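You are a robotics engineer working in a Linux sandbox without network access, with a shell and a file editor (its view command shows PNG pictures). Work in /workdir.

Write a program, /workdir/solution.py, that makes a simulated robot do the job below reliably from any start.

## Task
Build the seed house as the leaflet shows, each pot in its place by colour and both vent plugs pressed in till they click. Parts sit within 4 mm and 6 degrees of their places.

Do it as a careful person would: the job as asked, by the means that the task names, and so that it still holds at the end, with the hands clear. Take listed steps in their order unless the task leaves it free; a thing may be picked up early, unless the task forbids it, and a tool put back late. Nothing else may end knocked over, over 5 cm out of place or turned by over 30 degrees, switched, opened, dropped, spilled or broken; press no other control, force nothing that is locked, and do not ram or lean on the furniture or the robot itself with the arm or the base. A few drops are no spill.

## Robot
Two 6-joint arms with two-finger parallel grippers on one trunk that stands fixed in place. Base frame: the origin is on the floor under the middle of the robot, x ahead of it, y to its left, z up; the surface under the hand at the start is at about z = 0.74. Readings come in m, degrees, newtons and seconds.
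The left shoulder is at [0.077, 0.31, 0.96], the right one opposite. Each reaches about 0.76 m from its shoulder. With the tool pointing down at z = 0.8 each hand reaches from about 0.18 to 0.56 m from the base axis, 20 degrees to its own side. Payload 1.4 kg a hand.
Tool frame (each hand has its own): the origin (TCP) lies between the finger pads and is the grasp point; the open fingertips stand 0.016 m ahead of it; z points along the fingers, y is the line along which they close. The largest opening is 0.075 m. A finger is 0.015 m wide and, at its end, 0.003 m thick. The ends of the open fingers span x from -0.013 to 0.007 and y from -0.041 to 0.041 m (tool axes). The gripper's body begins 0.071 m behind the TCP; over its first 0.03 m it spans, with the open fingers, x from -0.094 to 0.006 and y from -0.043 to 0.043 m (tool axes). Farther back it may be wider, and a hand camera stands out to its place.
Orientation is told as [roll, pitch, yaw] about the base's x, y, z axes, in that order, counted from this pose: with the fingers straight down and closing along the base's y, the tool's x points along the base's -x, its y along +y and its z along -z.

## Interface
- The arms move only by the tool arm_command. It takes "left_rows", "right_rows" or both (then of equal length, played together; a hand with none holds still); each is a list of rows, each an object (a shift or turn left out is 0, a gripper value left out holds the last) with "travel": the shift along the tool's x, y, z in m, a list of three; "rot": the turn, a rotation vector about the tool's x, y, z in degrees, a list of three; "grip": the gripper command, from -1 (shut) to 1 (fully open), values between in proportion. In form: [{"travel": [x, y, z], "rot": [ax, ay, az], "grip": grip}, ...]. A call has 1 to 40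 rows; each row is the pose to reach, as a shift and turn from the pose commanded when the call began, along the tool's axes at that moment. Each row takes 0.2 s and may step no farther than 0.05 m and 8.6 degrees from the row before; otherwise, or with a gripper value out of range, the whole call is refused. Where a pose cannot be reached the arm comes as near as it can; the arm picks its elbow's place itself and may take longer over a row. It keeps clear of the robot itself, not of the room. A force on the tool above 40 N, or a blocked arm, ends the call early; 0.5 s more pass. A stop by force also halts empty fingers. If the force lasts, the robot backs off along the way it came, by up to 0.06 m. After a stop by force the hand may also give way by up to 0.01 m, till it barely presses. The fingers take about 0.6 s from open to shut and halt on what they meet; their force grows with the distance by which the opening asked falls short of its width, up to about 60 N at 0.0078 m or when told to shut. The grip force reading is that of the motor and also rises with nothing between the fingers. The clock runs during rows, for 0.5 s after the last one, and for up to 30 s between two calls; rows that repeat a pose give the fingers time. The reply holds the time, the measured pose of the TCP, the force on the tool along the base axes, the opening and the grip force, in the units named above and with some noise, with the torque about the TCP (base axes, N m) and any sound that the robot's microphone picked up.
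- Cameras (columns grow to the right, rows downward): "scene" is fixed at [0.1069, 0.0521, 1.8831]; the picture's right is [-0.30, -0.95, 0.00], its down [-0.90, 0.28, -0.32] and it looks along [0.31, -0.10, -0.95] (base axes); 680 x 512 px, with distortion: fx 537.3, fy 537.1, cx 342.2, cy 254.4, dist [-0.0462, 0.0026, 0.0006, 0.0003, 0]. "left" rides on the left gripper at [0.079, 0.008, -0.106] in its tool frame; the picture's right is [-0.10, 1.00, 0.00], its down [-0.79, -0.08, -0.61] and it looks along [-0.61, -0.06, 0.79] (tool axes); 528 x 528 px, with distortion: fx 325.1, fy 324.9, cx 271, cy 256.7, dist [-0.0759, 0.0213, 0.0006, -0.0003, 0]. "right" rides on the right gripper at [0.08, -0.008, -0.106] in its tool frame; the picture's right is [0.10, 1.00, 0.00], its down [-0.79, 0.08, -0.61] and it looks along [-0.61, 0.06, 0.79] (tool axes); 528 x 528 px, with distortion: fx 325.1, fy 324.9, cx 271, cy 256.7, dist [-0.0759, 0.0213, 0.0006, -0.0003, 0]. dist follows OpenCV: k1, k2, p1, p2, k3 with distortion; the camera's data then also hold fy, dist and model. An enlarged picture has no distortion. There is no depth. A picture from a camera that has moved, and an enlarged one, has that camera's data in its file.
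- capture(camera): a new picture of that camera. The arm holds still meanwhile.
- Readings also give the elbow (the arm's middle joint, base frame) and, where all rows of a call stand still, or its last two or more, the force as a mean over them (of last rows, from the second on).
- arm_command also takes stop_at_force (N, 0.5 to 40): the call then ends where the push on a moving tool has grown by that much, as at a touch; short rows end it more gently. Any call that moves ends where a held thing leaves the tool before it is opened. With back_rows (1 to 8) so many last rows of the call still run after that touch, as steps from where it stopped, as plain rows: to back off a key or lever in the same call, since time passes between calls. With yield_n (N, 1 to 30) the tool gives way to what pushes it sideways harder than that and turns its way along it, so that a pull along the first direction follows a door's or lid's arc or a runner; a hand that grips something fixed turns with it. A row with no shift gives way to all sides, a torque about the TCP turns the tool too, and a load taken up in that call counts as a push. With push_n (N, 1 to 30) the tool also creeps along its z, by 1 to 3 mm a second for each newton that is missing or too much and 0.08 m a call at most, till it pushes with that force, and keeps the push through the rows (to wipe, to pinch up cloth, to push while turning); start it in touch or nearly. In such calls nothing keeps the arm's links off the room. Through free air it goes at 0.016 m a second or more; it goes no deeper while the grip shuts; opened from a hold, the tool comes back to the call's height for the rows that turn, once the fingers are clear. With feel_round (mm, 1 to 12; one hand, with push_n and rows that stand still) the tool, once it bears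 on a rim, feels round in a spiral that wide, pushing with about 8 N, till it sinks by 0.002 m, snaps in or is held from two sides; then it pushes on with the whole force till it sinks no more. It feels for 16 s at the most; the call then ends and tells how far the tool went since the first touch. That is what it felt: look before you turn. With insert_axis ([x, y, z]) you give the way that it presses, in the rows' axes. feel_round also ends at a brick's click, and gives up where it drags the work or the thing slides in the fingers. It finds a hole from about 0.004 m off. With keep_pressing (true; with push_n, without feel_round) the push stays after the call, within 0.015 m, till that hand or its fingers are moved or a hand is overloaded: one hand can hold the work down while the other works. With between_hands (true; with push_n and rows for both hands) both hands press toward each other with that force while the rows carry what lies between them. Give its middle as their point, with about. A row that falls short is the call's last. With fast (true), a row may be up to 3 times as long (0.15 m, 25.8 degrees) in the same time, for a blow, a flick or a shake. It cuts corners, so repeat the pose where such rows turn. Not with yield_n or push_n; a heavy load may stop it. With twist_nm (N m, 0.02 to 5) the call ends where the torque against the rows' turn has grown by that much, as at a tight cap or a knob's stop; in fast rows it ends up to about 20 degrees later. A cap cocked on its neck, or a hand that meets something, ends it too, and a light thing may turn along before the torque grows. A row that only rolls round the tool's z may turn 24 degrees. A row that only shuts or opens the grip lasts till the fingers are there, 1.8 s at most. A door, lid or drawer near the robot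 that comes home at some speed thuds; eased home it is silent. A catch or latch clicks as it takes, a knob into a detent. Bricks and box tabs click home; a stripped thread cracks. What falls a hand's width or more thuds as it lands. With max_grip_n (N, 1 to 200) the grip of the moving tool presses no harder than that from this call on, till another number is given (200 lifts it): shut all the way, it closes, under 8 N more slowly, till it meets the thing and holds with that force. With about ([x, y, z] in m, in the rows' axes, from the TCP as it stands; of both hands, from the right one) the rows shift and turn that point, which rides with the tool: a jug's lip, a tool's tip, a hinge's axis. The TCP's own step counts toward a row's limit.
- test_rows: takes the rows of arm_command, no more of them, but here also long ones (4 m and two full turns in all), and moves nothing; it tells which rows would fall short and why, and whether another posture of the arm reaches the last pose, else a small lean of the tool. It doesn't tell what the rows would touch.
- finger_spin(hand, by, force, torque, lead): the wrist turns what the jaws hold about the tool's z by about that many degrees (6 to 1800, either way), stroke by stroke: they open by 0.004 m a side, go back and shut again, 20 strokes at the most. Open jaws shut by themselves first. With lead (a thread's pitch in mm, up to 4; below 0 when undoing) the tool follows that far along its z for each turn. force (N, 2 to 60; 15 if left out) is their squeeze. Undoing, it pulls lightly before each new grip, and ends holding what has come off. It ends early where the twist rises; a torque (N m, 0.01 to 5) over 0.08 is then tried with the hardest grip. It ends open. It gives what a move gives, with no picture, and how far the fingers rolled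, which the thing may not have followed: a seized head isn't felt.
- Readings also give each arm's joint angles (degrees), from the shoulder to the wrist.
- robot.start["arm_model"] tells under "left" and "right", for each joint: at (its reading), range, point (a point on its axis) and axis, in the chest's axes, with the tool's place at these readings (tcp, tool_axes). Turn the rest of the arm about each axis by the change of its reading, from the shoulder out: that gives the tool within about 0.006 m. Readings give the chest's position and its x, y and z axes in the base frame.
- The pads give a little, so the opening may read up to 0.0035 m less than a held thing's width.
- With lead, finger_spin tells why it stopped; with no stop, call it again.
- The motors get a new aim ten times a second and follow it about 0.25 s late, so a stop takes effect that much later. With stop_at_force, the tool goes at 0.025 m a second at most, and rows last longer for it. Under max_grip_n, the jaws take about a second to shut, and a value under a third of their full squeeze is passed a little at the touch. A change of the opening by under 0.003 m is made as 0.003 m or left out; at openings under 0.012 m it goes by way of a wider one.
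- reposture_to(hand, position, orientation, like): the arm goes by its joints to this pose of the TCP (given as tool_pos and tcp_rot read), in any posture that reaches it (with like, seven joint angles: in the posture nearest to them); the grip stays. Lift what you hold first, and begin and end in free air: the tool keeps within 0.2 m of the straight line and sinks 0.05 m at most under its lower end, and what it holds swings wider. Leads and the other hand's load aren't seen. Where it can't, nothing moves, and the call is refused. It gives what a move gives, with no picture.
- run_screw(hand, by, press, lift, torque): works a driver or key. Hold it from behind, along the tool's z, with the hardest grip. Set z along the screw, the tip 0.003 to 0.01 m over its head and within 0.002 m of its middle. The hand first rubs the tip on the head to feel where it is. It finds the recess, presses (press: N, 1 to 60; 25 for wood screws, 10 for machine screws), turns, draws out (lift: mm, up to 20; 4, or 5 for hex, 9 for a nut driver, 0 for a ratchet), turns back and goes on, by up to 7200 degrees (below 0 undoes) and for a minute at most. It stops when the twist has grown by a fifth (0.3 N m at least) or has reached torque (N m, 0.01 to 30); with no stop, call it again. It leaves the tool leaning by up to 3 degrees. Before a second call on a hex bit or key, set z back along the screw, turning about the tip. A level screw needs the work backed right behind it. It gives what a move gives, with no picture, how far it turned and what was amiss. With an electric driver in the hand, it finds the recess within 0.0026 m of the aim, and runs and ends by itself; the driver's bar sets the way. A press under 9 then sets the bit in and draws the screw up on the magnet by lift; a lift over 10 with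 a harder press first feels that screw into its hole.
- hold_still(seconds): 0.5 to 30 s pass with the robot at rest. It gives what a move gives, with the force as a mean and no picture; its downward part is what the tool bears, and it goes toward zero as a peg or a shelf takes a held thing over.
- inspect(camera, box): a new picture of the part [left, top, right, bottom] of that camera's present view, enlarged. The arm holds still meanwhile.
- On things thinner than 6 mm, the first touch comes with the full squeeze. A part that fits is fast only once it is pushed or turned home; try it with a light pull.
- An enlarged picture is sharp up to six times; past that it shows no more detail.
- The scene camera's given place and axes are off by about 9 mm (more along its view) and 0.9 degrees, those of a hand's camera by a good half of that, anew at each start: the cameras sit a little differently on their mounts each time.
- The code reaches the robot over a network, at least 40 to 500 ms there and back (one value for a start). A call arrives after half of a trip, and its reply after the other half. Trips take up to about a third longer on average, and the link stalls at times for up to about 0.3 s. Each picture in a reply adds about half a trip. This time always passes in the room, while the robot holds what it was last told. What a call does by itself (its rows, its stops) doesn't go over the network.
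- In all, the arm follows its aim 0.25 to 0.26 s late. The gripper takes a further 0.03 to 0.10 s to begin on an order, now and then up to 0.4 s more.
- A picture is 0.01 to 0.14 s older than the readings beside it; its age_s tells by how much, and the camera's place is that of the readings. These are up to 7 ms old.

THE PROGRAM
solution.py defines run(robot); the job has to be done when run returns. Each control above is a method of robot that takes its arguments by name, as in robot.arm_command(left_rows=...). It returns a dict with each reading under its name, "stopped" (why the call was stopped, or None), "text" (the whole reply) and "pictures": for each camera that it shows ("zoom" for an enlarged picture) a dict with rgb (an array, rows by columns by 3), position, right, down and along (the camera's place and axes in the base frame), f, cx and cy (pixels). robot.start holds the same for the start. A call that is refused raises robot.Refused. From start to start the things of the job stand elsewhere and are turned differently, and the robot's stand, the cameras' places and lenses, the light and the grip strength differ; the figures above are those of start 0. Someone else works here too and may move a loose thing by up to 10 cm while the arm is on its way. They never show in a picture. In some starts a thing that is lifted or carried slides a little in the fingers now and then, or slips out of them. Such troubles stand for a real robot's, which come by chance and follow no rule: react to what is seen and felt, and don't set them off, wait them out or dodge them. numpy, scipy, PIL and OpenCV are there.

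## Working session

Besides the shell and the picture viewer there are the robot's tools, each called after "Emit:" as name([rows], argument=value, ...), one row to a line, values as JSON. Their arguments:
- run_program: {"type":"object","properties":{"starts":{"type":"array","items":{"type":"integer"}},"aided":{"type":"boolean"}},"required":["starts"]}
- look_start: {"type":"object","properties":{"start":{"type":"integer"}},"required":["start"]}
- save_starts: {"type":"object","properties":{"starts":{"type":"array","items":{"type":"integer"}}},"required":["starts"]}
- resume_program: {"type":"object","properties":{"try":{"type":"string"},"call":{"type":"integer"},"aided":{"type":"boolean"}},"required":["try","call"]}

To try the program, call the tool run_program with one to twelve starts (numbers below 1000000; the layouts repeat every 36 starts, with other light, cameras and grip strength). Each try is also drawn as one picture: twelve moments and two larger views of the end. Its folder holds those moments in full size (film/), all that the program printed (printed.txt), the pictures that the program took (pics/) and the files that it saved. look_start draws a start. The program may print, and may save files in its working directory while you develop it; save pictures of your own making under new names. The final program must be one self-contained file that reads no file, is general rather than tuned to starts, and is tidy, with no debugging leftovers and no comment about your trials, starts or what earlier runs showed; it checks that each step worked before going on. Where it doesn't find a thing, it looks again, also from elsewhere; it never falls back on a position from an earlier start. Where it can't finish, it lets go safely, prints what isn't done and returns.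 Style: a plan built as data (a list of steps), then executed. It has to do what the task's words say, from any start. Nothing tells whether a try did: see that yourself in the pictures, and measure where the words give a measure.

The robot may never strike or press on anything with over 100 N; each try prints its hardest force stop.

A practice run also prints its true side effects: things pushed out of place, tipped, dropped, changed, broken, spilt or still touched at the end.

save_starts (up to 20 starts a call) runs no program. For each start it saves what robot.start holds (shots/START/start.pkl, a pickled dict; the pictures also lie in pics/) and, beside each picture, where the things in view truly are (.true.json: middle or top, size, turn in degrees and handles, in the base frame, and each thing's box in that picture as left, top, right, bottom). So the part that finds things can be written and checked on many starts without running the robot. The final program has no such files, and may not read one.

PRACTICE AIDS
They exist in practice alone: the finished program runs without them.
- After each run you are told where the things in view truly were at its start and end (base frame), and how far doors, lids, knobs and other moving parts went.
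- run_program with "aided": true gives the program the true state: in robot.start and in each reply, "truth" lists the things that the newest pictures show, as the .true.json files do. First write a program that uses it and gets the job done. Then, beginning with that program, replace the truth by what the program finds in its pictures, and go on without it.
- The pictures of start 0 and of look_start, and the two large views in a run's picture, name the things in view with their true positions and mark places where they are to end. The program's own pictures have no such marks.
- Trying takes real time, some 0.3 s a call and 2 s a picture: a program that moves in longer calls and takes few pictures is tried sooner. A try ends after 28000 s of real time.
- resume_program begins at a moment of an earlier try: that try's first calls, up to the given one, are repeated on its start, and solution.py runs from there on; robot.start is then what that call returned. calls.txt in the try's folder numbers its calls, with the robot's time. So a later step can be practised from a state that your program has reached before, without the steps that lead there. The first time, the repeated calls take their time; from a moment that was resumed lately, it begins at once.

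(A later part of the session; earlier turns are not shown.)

```bash
cd /workdir && ls -la . src dev runs && wc -l src/* dev/* && cat src/a_geometry.py src/b_kinematics.py
```

```text
.:
total 88
drwxr-xr-x  8 agent agent  4096 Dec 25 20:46 .
drwxr-xr-x 22 root  root   4096 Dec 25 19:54 ..
drwxr-xr-x  2 agent agent  4096 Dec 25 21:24 dev
drwxr-xr-x  2 agent agent  4096 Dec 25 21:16 pics
drwxr-xr-x 18 agent agent  4096 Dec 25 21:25 runs
drwxr-xr-x 38 agent agent  4096 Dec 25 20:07 shots
-rw-r--r--  1 agent agent 54613 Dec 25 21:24 solution.py
drwxr-xr-x  2 agent agent  4096 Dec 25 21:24 src
drwxr-xr-x  3 agent agent  4096 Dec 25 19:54 start0

dev:
total 2124
drwxr-xr-x 2 agent agent    4096 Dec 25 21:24 .
drwxr-xr-x 8 agent agent    4096 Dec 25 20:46 ..
-rw-r--r-- 1 agent agent    1496 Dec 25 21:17 dims.py
-rw-r--r-- 1 agent agent    1822 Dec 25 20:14 e1.py
-rw-r--r-- 1 agent agent     900 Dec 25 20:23 e2.py
-rw-r--r-- 1 agent agent    1495 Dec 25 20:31 e3.py
-rw-r--r-- 1 agent agent    1254 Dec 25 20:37 e4.py
-rw-r--r-- 1 agent agent 1923163 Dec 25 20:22 fits.pkl
-rw-r--r-- 1 agent agent   89226 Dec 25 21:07 fits2.pkl
-rw-r--r-- 1 agent agent    4564 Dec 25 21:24 harness.py
-rw-r--r-- 1 agent agent    4569 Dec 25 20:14 k0.py
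-rw-r--r-- 1 agent agent    1221 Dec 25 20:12 kin0.py
-rw-r--r-- 1 agent agent    1429 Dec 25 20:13 leaf0.py
-rw-r--r-- 1 agent agent    1225 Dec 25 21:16 lib.py
-rwxr-xr-x 1 agent agent     141 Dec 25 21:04 mk.sh
-rw-r--r-- 1 agent agent     387 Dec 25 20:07 montage.py
-rw-r--r-- 1 agent agent    1436 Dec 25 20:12 ortho.py
-rw-r--r-- 1 agent agent     912 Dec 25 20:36 plot.py
-rw-r--r-- 1 agent agent    3872 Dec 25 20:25 reach.py
-rw-r--r-- 1 agent agent    1086 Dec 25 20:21 t1.py
-rw-r--r-- 1 agent agent    1022 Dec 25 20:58 t10.py
-rw-r--r-- 1 agent agent    1355 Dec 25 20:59 t11.py
-rw-r--r-- 1 agent agent    1827 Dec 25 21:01 t12.py
-rw-r--r-- 1 agent agent     663 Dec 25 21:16 t13.py
-rw-r--r-- 1 agent agent    1234 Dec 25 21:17 t14.py
-rw-r--r-- 1 agent agent    3039 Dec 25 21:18 t15.py
-rw-r--r-- 1 agent agent    3064 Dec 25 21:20 t16.py
-rw-r--r-- 1 agent agent    3378 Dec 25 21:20 t17.py
-rw-r--r-- 1 agent agent    1412 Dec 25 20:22 t2.py
-rw-r--r-- 1 agent agent    1685 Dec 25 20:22 t3.py
-rw-r--r-- 1 agent agent    1018 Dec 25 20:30 t4.py
-rw-r--r-- 1 agent agent     614 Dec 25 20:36 t5.py
-rw-r--r-- 1 agent agent    1212 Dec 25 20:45 t6.py
-rw-r--r-- 1 agent agent     750 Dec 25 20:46 t7.py
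-rw-r--r-- 1 agent agent     665 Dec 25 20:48 t8.py
-rw-r--r-- 1 agent agent    1741 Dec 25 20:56 t9.py
-rw-r--r-- 1 agent agent    3932 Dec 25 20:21 v0.py
-rw-r--r-- 1 agent agent    2165 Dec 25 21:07 x1.py
-rw-r--r-- 1 agent agent     808 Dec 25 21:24 x2.py

runs:
total 72
drwxr-xr-x 18 agent agent 4096 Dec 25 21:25 .
drwxr-xr-x  8 agent agent 4096 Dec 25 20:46 ..
drwxr-xr-x  3 agent agent 4096 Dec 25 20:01 002_start1
drwxr-xr-x  4 agent agent 4096 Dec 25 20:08 004_start0
drwxr-xr-x  4 agent agent 4096 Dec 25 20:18 005_start12
drwxr-xr-x  4 agent agent 4096 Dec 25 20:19 005_start29
drwxr-xr-x  4 agent agent 4096 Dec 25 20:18 005_start4
drwxr-xr-x  4 agent agent 4096 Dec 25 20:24 006_start5
drwxr-xr-x  4 agent agent 4096 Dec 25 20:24 006_start7
drwxr-xr-x  4 agent agent 4096 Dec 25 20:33 007_start12
drwxr-xr-x  4 agent agent 4096 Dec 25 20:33 007_start29
drwxr-xr-x  4 agent agent 4096 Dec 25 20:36 007_start4
drwxr-xr-x  4 agent agent 4096 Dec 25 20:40 008_start12
drwxr-xr-x  4 agent agent 4096 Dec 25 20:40 008_start29
drwxr-xr-x  4 agent agent 4096 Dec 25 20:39 008_start4
drwxr-xr-x  4 agent agent 4096 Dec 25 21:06 009_start0
drwxr-xr-x  4 agent agent 4096 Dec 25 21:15 010_start0
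drwxr-xr-x  4 agent agent 4096 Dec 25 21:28 011_start0

src:
total 72
drwxr-xr-x 2 agent agent  4096 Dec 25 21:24 .
drwxr-xr-x 8 agent agent  4096 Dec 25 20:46 ..
-rw-r--r-- 1 agent agent  2936 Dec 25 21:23 a_geometry.py
-rw-r--r-- 1 agent agent  2863 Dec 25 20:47 b_kinematics.py
-rw-r--r-- 1 agent agent  8461 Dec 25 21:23 c_shapes.py
-rw-r--r-- 1 agent agent  9003 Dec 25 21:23 d_vision.py
-rw-r--r-- 1 agent agent 10246 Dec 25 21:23 e_arm.py
-rw-r--r-- 1 agent agent  9880 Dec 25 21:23 f_world.py
-rw-r--r-- 1 agent agent  5852 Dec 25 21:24 h_skills.py
     95 src/a_geometry.py
     65 src/b_kinematics.py
    186 src/c_shapes.py
    176 src/d_vision.py
    207 src/e_arm.py
    213 src/f_world.py
    133 src/h_skills.py
     23 dev/dims.py
     35 dev/e1.py
     14 dev/e2.py
     27 dev/e3.py
     23 dev/e4.py
   7374 dev/fits.pkl
    185 dev/fits2.pkl
     69 dev/harness.py
     91 dev/k0.py
     26 dev/kin0.py
     26 dev/leaf0.py
     22 dev/lib.py
      2 dev/mk.sh
     10 dev/montage.py
     26 dev/ortho.py
     12 dev/plot.py
     64 dev/reach.py
     16 dev/t1.py
     18 dev/t10.py
     17 dev/t11.py
     27 dev/t12.py
     15 dev/t13.py
     19 dev/t14.py
     49 dev/t15.py
     53 dev/t16.py
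     61 dev/t17.py
     24 dev/t2.py
     27 dev/t3.py
     19 dev/t4.py
     10 dev/t5.py
     24 dev/t6.py
     12 dev/t7.py
     14 dev/t8.py
     36 dev/t9.py
     69 dev/v0.py
     30 dev/x1.py
     15 dev/x2.py
   9659 total
"""Build the seed house with a two-armed robot whose joints are soft and badly zeroed."""
import itertools
from dataclasses import dataclass, field

import cv2
import numpy as np
from scipy.optimize import least_squares
from scipy.spatial import ConvexHull
from scipy.spatial.transform import Rotation

TABLE = 0.74


class Trouble(Exception):
    """A step did not come off."""


# ---------------------------------------------------------------- geometry (m, degrees)

def shift(x=0.0, y=0.0, z=0.0):
    """Translation as a 4x4 pose; like all helpers here it also takes arrays."""
    x, y, z = np.broadcast_arrays(x, y, z)
    pose = np.tile(np.eye(4), x.shape + (1, 1))
    pose[..., 0, 3], pose[..., 1, 3], pose[..., 2, 3] = x, y, z
    return pose


def turn(axis, degrees):
    """Rotation about the axis 'x', 'y' or 'z' as a 4x4 pose."""
    angle = np.radians(degrees)
    i, j = {'x': (1, 2), 'y': (2, 0), 'z': (0, 1)}[axis]
    pose = np.tile(np.eye(4), np.shape(angle) + (1, 1))
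    pose[..., i, i] = pose[..., j, j] = np.cos(angle)
    pose[..., j, i] = np.sin(angle)
    pose[..., i, j] = -np.sin(angle)
    return pose


def inverse(pose):
    result = np.array(pose)
    result[..., :3, :3] = np.swapaxes(pose[..., :3, :3], -1, -2)
    result[..., :3, 3:] = -result[..., :3, :3] @ pose[..., :3, 3:]
    return result


def apply(pose, points):
    return np.asarray(points) @ np.swapaxes(pose[..., :3, :3], -1, -2) + (
        pose[..., None, :3, 3] if np.ndim(points) > 1 else pose[..., :3, 3])


def twist(vector):
    """Pose from a shift and a rotation vector in radians."""
    vector = np.asarray(vector, float)
    pose = shift(vector[..., 0], vector[..., 1], vector[..., 2])
    rotation = Rotation.from_rotvec(vector[..., 3:].reshape(-1, 3)).as_matrix()
    pose[..., :3, :3] = rotation.reshape(vector.shape[:-1] + (3, 3))
    return pose


def untwist(pose):
    rotation = Rotation.from_matrix(pose[..., :3, :3].reshape(-1, 3, 3)).as_rotvec()
    return np.concatenate([pose[..., :3, 3], rotation.reshape(pose.shape[:-2] + (3,))], -1)


def adjoint(pose):
    """Carries a small twist from the frame of the pose to the frame it is given in."""
    rotation, place = pose[:3, :3], pose[:3, 3]
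    return np.block([[rotation, np.cross(place, rotation.T).T], [np.zeros((3, 3)), rotation]])


def norm(vectors):
    return np.linalg.norm(vectors, axis=-1)


def unit(vectors):
    return vectors / np.maximum(norm(vectors)[..., None], 1e-12)


def heading(pose):
    return np.degrees(np.arctan2(pose[..., 1, 0], pose[..., 0, 0]))


def tilt(pose):
    return np.degrees(np.arccos(np.clip(pose[..., 2, 2], -1, 1)))


def standing(x, y, yaw=0.0, z=TABLE):
    return shift(x, y, z) @ turn('z', yaw)


def spread(across, height, lean, yaw):
    """Covariance of a pose in its own frame, from deviations in m and degrees."""
    return np.diag(np.square([across, across, height, *np.radians([lean, lean, yaw])]))


# ---------------------------------------------------------------- the arms' build

SIDE = {'left': 1, 'right': -1}
DOWN = turn('y', 180)
UPPER_ARM, FOREARM, ELBOW_RISE, WRIST, HAND, HAND_DROP = 0.264, 0.245, 0.06, 0.074, 0.1663, 0.044
JOINT_LOW = np.array([-110, -85, 20, -88, -88, -118])
JOINT_HIGH = np.array([110, 118, 170, 88, 88, 118])
FRICTION_LAG = np.array([0.23, 0.92, 0.62, 0.54, 0.48, 0.44])
OPENING = 0.075


def shoulder(side):
    return np.array([0.06, 0.3 * SIDE[side], 0.96])


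def link_frames(side, q):
    """Frames after each joint (swing, shoulder, elbow, pitch, yaw, roll), then the tool's."""
    steps = [shift(*shoulder(side)) @ turn('z', q[..., 0]),
             shift(0.02) @ turn('y', q[..., 1]),
             shift(z=UPPER_ARM) @ turn('y', q[..., 2] - 90),
             shift(FOREARM, 0, ELBOW_RISE) @ turn('y', q[..., 3]),
             shift(WRIST) @ turn('z', q[..., 4]),
             turn('x', q[..., 5]),
             shift(HAND, 0, -HAND_DROP) @ turn('y', 90)]
    return list(itertools.accumulate(steps, np.matmul))


def forward(side, q):
    return link_frames(side, q)[-1]


def backward(side, tool):
    """Joint angles for a tool pose; out of reach, the elbow's angle runs past its limit."""
    x, y, z = (tool[..., :3, i] for i in range(3))
    wrist = tool[..., :3, 3] - HAND * z - HAND_DROP * x - shoulder(side)
    swing = np.arctan2(wrist[..., 1], wrist[..., 0])
    cos, sin = np.cos(swing), np.sin(swing)
    pitch = np.arctan2(-z[..., 2], z[..., 0] * cos + z[..., 1] * sin)
    out = np.hypot(wrist[..., 0], wrist[..., 1]) - 0.02 - WRIST * np.cos(pitch)
    up = wrist[..., 2] + WRIST * np.sin(pitch)
    far, lower = np.hypot(out, up), np.hypot(FOREARM, ELBOW_RISE)
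    bend = np.clip((UPPER_ARM ** 2 + far ** 2 - lower ** 2) / (2 * UPPER_ARM * far), -1, 1)
    rise = np.arctan2(up, out) + np.arccos(bend)
    fore = np.arctan2(ELBOW_RISE, FOREARM) - np.arctan2(up - UPPER_ARM * np.sin(rise),
                                                        out - UPPER_ARM * np.cos(rise))
    top = np.stack([np.sin(pitch) * cos, np.sin(pitch) * sin, np.cos(pitch)], -1)
    beyond = 10 * np.maximum(far - UPPER_ARM - lower, 0)
    return np.degrees(np.stack([
        swing, np.pi / 2 - rise, fore + rise - beyond, pitch - fore,
        np.arcsin(np.clip(z[..., 1] * cos - z[..., 0] * sin, -1, 1)),
        np.arctan2((y * top).sum(-1), -(x * top).sum(-1))], -1))


def joint_room(q):
    """Degrees left to the nearest joint limit."""
    return np.minimum(q - JOINT_LOW, JOINT_HIGH - q).min(-1)


def gravity_load(q):
    """Rough torques of the arm's own weight on shoulder and elbow."""
    fore = np.radians(q[..., 1] + q[..., 2] - 90)
    elbow = 4.9 * np.cos(fore) + 1.4 * np.sin(fore) + 1.3 * np.cos(fore + np.radians(q[..., 3]))
    return np.stack([elbow + 8.4 * np.sin(np.radians(q[..., 1])), elbow], -1)
```

```bash
cd /workdir && cat src/c_shapes.py src/d_vision.py
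```

```text
# ---------------------------------------------------------------- shapes of the parts

def box(size, x=0.0, y=0.0, z=0.0):
    """Planes of a box whose underside is centred on x, y, z."""
    normals = np.vstack([np.eye(3), -np.eye(3)])
    middle = np.array([x, y, z + size[2] / 2])
    return np.c_[normals, normals @ middle + np.abs(normals) @ size / 2]


def hull(points):
    """Planes of the convex solid around some points."""
    return np.unique(ConvexHull(points).equations.round(7), axis=0) * [1, 1, 1, -1]


def placed(solids, pose, grown=0.0):
    normals = [solid[:, :3] @ pose[:3, :3].T for solid in solids]
    return [np.c_[turned, solid[:, 3] + turned @ pose[:3, 3] + grown]
            for solid, turned in zip(solids, normals)]


def stroke(start, end, step):
    """Points and directions along a straight edge, clear of its ends."""
    start, end = np.array(start, float), np.array(end, float)
    length = norm(end - start)
    trim = min(0.001, length / 4)
    count = int((length - 2 * trim) / step) + 1
    along = trim + (length - 2 * trim) * (np.arange(count) + 0.5) / count
    way = (end - start) / length
    return np.c_[start + np.outer(along, way), np.tile(way, (count, 1))]


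def chain(corners, step):
    return np.vstack([stroke(a, b, step) for a, b in zip(corners, corners[1:])])


def outline(corners, step):
    return chain(corners + corners[:1], step)


def rectangle(length, width, x=0.0, y=0.0, z=0.0):
    return [(x + i * length / 2, y + j * width / 2, z)
            for i, j in ((-1, -1), (1, -1), (1, 1), (-1, 1))]


def box_edges(size, step, x=0.0, y=0.0, z=0.0):
    low, high = rectangle(*size[:2], x, y, z), rectangle(*size[:2], x, y, z + size[2])
    return np.vstack([outline(low, step), outline(high, step)]
                     + [stroke(a, b, step) for a, b in zip(low, high)])


def circle(radius, x=0.0, y=0.0, z=0.0, count=28):
    angles = np.arange(count) * 2 * np.pi / count
    cos, sin = np.cos(angles), np.sin(angles)
    return np.c_[x + radius * cos, y + radius * sin, z + 0 * cos, -sin, cos, 0 * cos]


@dataclass
class Shape:
    """A kind of part, in a frame at the middle of its underside."""
    edges: np.ndarray  # rows of a point and a direction
    solids: list       # convex pieces that hide what is behind them
    cones: tuple = ()  # round pieces, whose outlines depend on the eye

    def seen_edges(self, eye):
        edges = [self.edges]
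        for low_radius, high_radius, low, high in self.cones:
            radius = low_radius + (high_radius - low_radius) * (eye[2] - low) / (high - low)
            cos = radius / max(norm(eye[:2]), 1e-6)
            for side in (-1, 1) if abs(cos) < 0.95 else ():
                angle = np.arctan2(eye[1], eye[0]) + side * np.arccos(cos)
                out = np.array([np.cos(angle), np.sin(angle)])
                edges.append(stroke([*low_radius * out, low], [*high_radius * out, high], 0.003))
        return np.vstack(edges)


def round_shape(cones, circles):
    """From cut cones (lower and upper radius, lower and upper height) and sharp circles."""
    solids = [hull(np.vstack([circle(r0, z=z0, count=16), circle(r1, z=z1, count=16)])[:, :3])
              for r0, r1, z0, z1 in cones]
    return Shape(np.vstack([circle(r, z=z) for r, z in circles]), solids, cones)


BASE_SIZE = (0.250, 0.190, 0.028)
ROOF_SIZE = (0.238, 0.178, 0.0122)
HANDLE_SIZE = (0.050, 0.014, 0.024)
POST_SIZE = (0.020, 0.020, 0.125)
PANE_THICKNESS, PANE_HEIGHT = 0.003, 0.100
POT_HOLES = [(x, y) for y in (0.032, -0.032) for x in (-0.064, 0.0, 0.064)]
SOCKETS = [(x, y) for y in (0.075, -0.075) for x in (-0.105, 0.105)]
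VENTS = [(-0.0675, 0.0), (0.0675, 0.0)]


def base_shape():
    mouth = BASE_SIZE[2] - 0.0009
    edges = [box_edges(BASE_SIZE, 0.007)]
    edges += [circle(0.0198, x, y, mouth, 20) for x, y in POT_HOLES]
    edges += [outline(rectangle(0.0216, 0.0216, x, y, mouth), 0.004) for x, y in SOCKETS]
    return Shape(np.vstack(edges), [box((*BASE_SIZE[:2], mouth))])


def roof_shape():
    top = ROOF_SIZE[2]
    edges = [box_edges(ROOF_SIZE, 0.007)]
    edges += [outline(rectangle(0.208, 0.042, 0, y, top), 0.007) for y in (-0.043, 0.043)]
    edges += [circle(0.013, x, y, top - 0.0003) for x, y in VENTS]
    return Shape(np.vstack(edges), [box((*ROOF_SIZE[:2], top - 0.0004)), box(HANDLE_SIZE, z=top)])


def post_shape():
    half, groove, core, low, high = 0.010, 0.0021, 0.005, 0.0010, POST_SIZE[2] - 0.0010
    section = [(half, -half), (half, -groove), (core, -groove), (core, groove), (half, groove),
               (half, half)]
    side = np.vstack([stroke((half, y, low), (half, y, high), 0.005) for y in (-groove, groove, half)]
                     + [chain([(x, y, z) for x, y in section], 0.0015) for z in (low, high)])
    rib = box((half - groove, half - groove, high - low), *[(half + groove) / 2] * 2, low)
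    quarters = turn('z', np.arange(4) * 90)
    return Shape(np.vstack([np.c_[apply(q, side[:, :3]), apply(q, side[:, 3:])] for q in quarters]),
                 [box((2 * core, 2 * core, high - low), z=low)]
                 + [placed([rib], quarter)[0] for quarter in quarters])


def pane_shape(length):
    end, top, bar, cut = length / 2, PANE_HEIGHT, 0.009, 0.003
    rim = [(cut - end, top), (-end, top - cut), (-end, cut), (cut - end, 0), (end - cut, 0),
           (end, cut), (end, top - cut), (end - cut, top)]
    window = [(bar - end, bar), (end - bar, bar), (end - bar, top - bar), (bar - end, top - bar)]
    faces = (-PANE_THICKNESS / 2, PANE_THICKNESS / 2)
    edges = [outline([(x, y, z) for x, z in corners], 0.005)
             for corners in (rim, window) for y in faces]
    solids = [box((length - 2 * cut, PANE_THICKNESS, bar), z=z) for z in (0, top - bar)]
    solids += [box((bar, PANE_THICKNESS, top - 2 * cut), x, z=cut)
               for x in (bar / 2 - end, end - bar / 2)]
    return Shape(np.vstack(edges), solids)


def pot_shape():
    return round_shape([(0.0158, 0.0166, 0, 0.002), (0.0166, 0.0205, 0.002, 0.036),
                        (0.022, 0.022, 0.036, 0.046)],
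                       [(0.0158, 0), (0.022, 0.036), (0.022, 0.046), (0.0202, 0.046)])


def plug_shape():
    return round_shape([(0.018, 0.018, 0.007, 0.0092), (0.0101, 0.0101, 0.010, 0.0235)],
                       [(0.018, 0.007), (0.017, 0.010), (0.0085, 0.025)])


# A finger, in the tool's axes with y counted outward from its inner face.
FINGER_BACK = [(-0.0355, 0, -0.027), (-0.0251, 0, -0.011), (-0.0174, 0, 0.001), (-0.0093, 0, 0.010),
               (-0.0044, 0, 0.0154)]
FINGER_FRONT = [(0.007, 0.0025, 0.0146), (0.007, 0.0038, 0.007), (0.007, 0.0054, -0.002),
                (0.007, 0.0073, -0.013), (0.007, 0.0132, -0.027)]
FINGER_SLICES = [(0.0152, -0.005, 0.003), (0.001, -0.0174, 0.005), (-0.013, -0.0265, 0.0075),
                 (-0.035, -0.043, 0.016), (-0.050, -0.064, 0.023), (-0.075, -0.094, 0.026)]


def on_fingers(points, opening):
    return [(np.array(points) + [0, opening / 2, 0]) * [1, side, 1] for side in (-1, 1)]


def finger_shape():
    """The outline of the open fingers as the hand's own camera sees it."""
    fingers = on_fingers(FINGER_BACK + FINGER_FRONT, OPENING)
    return Shape(np.vstack([chain(finger, 0.0016) for finger in fingers]), [])


def gripper_solids(opening):
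    slices = [[(x, y, z) for x in (back, 0.007) for y in (0, thick)]
              for z, back, thick in FINGER_SLICES]
    pieces = [piece for i, j in ((0, 2), (2, 4), (4, 5))
              for piece in on_fingers(slices[i] + slices[j], opening)]
    return [hull(piece) for piece in pieces] + [box((0.1, 0.09, 0.045), -0.044, 0, -0.101)]


def hand_balls(opening):
    """Balls (middle, radius) that trace the fingers, the gripper's body and the camera."""
    z, back, thick = np.array(FINGER_SLICES[::-1]).T
    points = [(x, y, level) for level in (0.015, 0.008, 0.001, -0.008, -0.018, -0.03, -0.042, -0.055)
              for x in np.linspace(np.interp(level, z, back), 0.007, 3 if level > -0.02 else 5)
              for y in (0, np.interp(level, z, thick))]
    fingers = np.vstack(on_fingers(points, opening))
    body = [(x, y, -0.078, 0.022) for x in (-0.08, -0.044, -0.01) for y in (-0.033, 0, 0.033)]
    stalk = [(x, 0, -0.124, 0.012) for x in (0.005, 0.03, 0.05)] + [(0.077, 0, -0.122, 0.024)]
    wrist = [(-0.044, 0, level, 0.036) for level in (-0.115, -0.145, -0.175)]
    return np.vstack([np.c_[fingers, np.zeros(len(fingers))], body, stalk, wrist])


# ---------------------------------------------------------------- pictures and edge fitting

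LINEAR_LIGHT = (np.arange(256, dtype=np.float32) / 255) ** 2.2


class Picture:
    """A picture together with its lens and its camera's pose in the room."""

    def __init__(self, data):
        self.rgb = np.ascontiguousarray(data['rgb'], np.uint8)
        self.size = np.array(self.rgb.shape[1::-1])
        self.focal = np.array([data['f'], data.get('fy', data['f'])])
        self.middle = np.array([data['cx'], data['cy']])
        self.lens = np.array(data.get('dist', np.zeros(5)), float)
        self.pose = shift(*data['position'])
        axes = np.array([data['right'], data['down'], data['along']]).T
        self.pose[:3, :3] = Rotation.from_matrix(axes).as_matrix()
        self.doubt = np.zeros((6, 6))
        self.blinds = []
        self.maps = {}

    def project(self, points):
        """Pixels of points in the room; what the lens cannot see lands far outside."""
        local = apply(inverse(self.pose), points)
        flat = local[..., :2] / np.maximum(local[..., 2:], 1e-6)
        square = (flat ** 2).sum(-1, keepdims=True)
        k1, k2, p1, p2, _ = self.lens
        skew = np.array([p2, p1])
        bent = flat * (1 + k1 * square + k2 * square ** 2 + 2 * (flat @ skew)[..., None])
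        return np.where(square < 2.5, (bent + square * skew) * self.focal + self.middle, -1e4)

    def rays(self, pixels):
        matrix = np.diag([*self.focal, 1])
        matrix[:2, 2] = self.middle
        flat = cv2.undistortPoints(np.array(pixels, float).reshape(-1, 1, 2), matrix, self.lens)
        return np.c_[flat[:, 0], np.ones(len(flat))] @ self.pose[:3, :3].T

    def covers(self, pixels, margin=3):
        return ((pixels > margin) & (pixels < self.size - 1 - margin)).all(-1)

    def edge_strength(self, pixels, layers, blur):
        """How strong the edges near these pixels are, in one of eight directions each."""
        scale = max(1, int(blur / 1.4))
        if blur not in self.maps:
            image = self.rgb.astype(np.float32)
            light = image.mean(2, keepdims=True)
            tones = np.dstack([0.8 * (image - light), light]) / np.sqrt(light + 12)
            tones = cv2.GaussianBlur(tones, (0, 0), max(0.7, blur / 2.5))
            right, down = (cv2.Sobel(tones, -1, i, 1 - i) * max(1, blur / 2.5) for i in (1, 0))
            rr, rd, dd = (right * right).sum(2), (right * down).sum(2), (down * down).sum(2)
            strength, angle = (rr + dd) / (rr + dd + 6), np.arctan2(2 * rd, rr - dd)
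            maps = [strength * np.exp(3 * np.cos(angle - np.float32(k * np.pi / 4)) - 3)
                    for k in range(8)]
            maps = np.array([cv2.GaussianBlur(m, (0, 0), blur * 0.8)[::scale, ::scale]
                             for m in maps])
            self.maps[blur] = (maps - 0.7 * maps.mean(0)).astype(np.float16)
        maps = self.maps[blur]
        cells = np.clip(np.round(pixels / scale), 0, np.array(maps.shape[:0:-1]) - 1).astype(int)
        return maps[layers, cells[..., 1], cells[..., 0]] * self.covers(pixels).astype(float)


def sample(image, pixels, method=cv2.INTER_LINEAR):
    pixels = pixels.astype(np.float32)
    return cv2.remap(image, pixels[..., 0], pixels[..., 1], method,
                     borderMode=cv2.BORDER_REPLICATE)


def hidden(eye, points, solids):
    """Which of the points the solids hide from the eye."""
    result = np.zeros(len(points), bool)
    for solid in solids:
        room = solid[:, 3] - solid[:, :3] @ eye
        rate = (points - eye) @ solid[:, :3].T
        cross = room / np.where(np.abs(rate) < 1e-12, 1e-12, rate)
        enter = np.where(rate < -1e-12, cross, 0).max(1)
        leave = np.where(rate >= -1e-12, cross, 1).min(1)
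        result |= (np.maximum(enter, 0) < np.minimum(leave, 1))
    return result


def visible_edges(picture, shape, pose, blinds, margin=3):
    eye = picture.pose[:3, 3]
    edges = shape.seen_edges(apply(inverse(pose), eye))
    edges = edges[picture.covers(picture.project(apply(pose, edges[:, :3])), margin)]
    solids = [*placed(shape.solids, pose, -0.0001), *picture.blinds, *blinds]
    return edges[~hidden(eye, apply(pose, edges[:, :3]), solids)]


def edge_motion(picture, pose, edges):
    """Pixels of edge points, their normals, and how a twist moves them along those."""
    pixels = picture.project(apply(pose, edges[:, :3]))
    along = unit(picture.project(apply(pose, edges[:, :3] + 1e-5 * edges[:, 3:])) - pixels)
    normals = along[:, ::-1] * [-1, 1]
    moved = picture.project(apply(pose @ twist(1e-6 * np.eye(6)), edges[:, :3]))
    return pixels, normals, 1e6 * ((moved - pixels) * normals).sum(-1).T


def edge_offsets(picture, pixels, normals, reach):
    """How far along its normal each pixel lies from the likeliest edge, and how clear that is."""
    steps = np.arange(-reach - 2, reach + 2.01, 0.5)
    lines = pixels[:, None] + steps[:, None] * normals[:, None]
    beside = normals[:, None, ::-1] * [-1, 1]
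    linear = LINEAR_LIGHT[picture.rgb]
    profile = sum(sample(linear, lines + k * beside, cv2.INTER_CUBIC) for k in (-1, 0, 1)) / 3
    change = norm(profile[:, 3:] - profile[:, :-3])
    level = np.maximum(profile[:, 4:-1] + profile[:, 1:-4], 0).mean(2) / 2
    steps = (steps[3:] + steps[:-3])[1:-1] / 2
    before, here, after = change[:, :-2], change[:, 1:-1], change[:, 2:]
    clear = here ** 2 / (here ** 2 + 0.015 * (level + 0.006) ** 1.5)
    clear *= (here >= before) & (here > after)
    rows, peak = np.arange(len(pixels)), np.argmax(clear * np.exp(-(steps / reach) ** 2), 1)
    before, here, after = before[rows, peak], here[rows, peak], after[rows, peak]
    between = (before - after) / np.minimum(before - 2 * here + after, -1e-6) / 4
    return steps[peak] + np.clip(between, -0.25, 0.25), clear[rows, peak]


@dataclass
class Fit:
    pose: np.ndarray
    information: np.ndarray  # what the edges alone tell about a twist of the pose
    agreement: float         # share of the visible edge points that lie on an edge
    points: int


def search_pose(picture, shape, pose, doubt, blinds, random):
    """Anneals a swarm of poses drawn from the doubt onto the picture's edges."""
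    edges = visible_edges(picture, shape, pose, blinds, margin=-20)
    if len(edges) < 12:
        return pose
    edges = edges[random.permutation(len(edges))[:160]]
    _, normals, motion = edge_motion(picture, pose, edges)
    layers = np.round(np.arctan2(normals[:, 1], normals[:, 0]) * 8 / np.pi).astype(int) % 8
    root = np.linalg.cholesky(doubt + 1e-12 * np.eye(6))
    sizes, axes = np.linalg.eigh(root.T @ motion.T @ motion @ root / len(edges))
    root, sizes = root @ axes, np.sqrt(np.maximum(sizes, 1e-6))
    swarm = random.normal(size=(2500 if sizes[-1] > 5 else 600, 6))
    for blur in [blur for blur in (8, 5, 3, 2, 1.3, 1) if blur < max(sizes[-1] / 1.5, 1.5)]:
        for _ in range(2):
            pixels = picture.project(apply(pose @ twist(swarm @ root.T), edges[:, :3]))
            score = picture.edge_strength(pixels, layers, blur).mean(1)
            score = score / max(score.max(), 1e-3) - 0.008 * (swarm ** 2).sum(1)
            best = swarm[np.argsort(-score)[:40]]
            jitter = random.normal(size=(12, 40, 6)) * np.minimum(0.45 * blur / sizes, 0.4)
            swarm = np.vstack([best, *(best + jitter)])
    return pose @ twist(root @ swarm[0])


def fit_pose(pictures, shape, guess, doubt, blinds=()):
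    """Fits a shape to pictures taken from one place, starting from a doubtful guess."""
    pose = search_pose(pictures[0], shape, guess, doubt, blinds, np.random.default_rng(0))
    prior = np.linalg.inv(doubt + 1e-12 * np.eye(6))
    for reach in (3, 3, 2, 2, 1.5, 1.5):
        if reach > 1.5:
            seen = [visible_edges(picture, shape, pose, blinds) for picture in pictures]
        if sum(map(len, seen)) < 12:
            return Fit(guess, np.zeros((6, 6)), 0.0, 0)
        rows = []
        for picture, edges in zip(pictures, seen):
            if len(edges):
                pixels, normals, motion = edge_motion(picture, pose, edges)
                zoom = (picture.focal[0] / pictures[0].focal[0]) ** 0.6
                offsets, clear = edge_offsets(picture, pixels, normals, round(2 * reach * zoom) / 2)
                rows.append(np.c_[motion / zoom, offsets / zoom, clear])
        rows = np.vstack(rows)
        motion, offsets, clear = rows[:, :6], rows[:, 6], rows[:, 7]
        away, step = untwist(inverse(guess) @ pose), np.zeros(6)
        for _ in range(4):
            weights = clear / (1 + ((offsets - motion @ step) / (0.25 * reach)) ** 2) ** 2
            information = motion.T * weights @ motion / 0.7 ** 2
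            pull = motion.T @ (weights * offsets) / 0.7 ** 2 - prior @ away
            step = np.linalg.solve(information + prior, pull)
        pose = pose @ twist(step)
    good = (np.abs(offsets - motion @ step) < 0.7) & (clear > 0.4)
    return Fit(pose, information, good.mean(), len(good))
```

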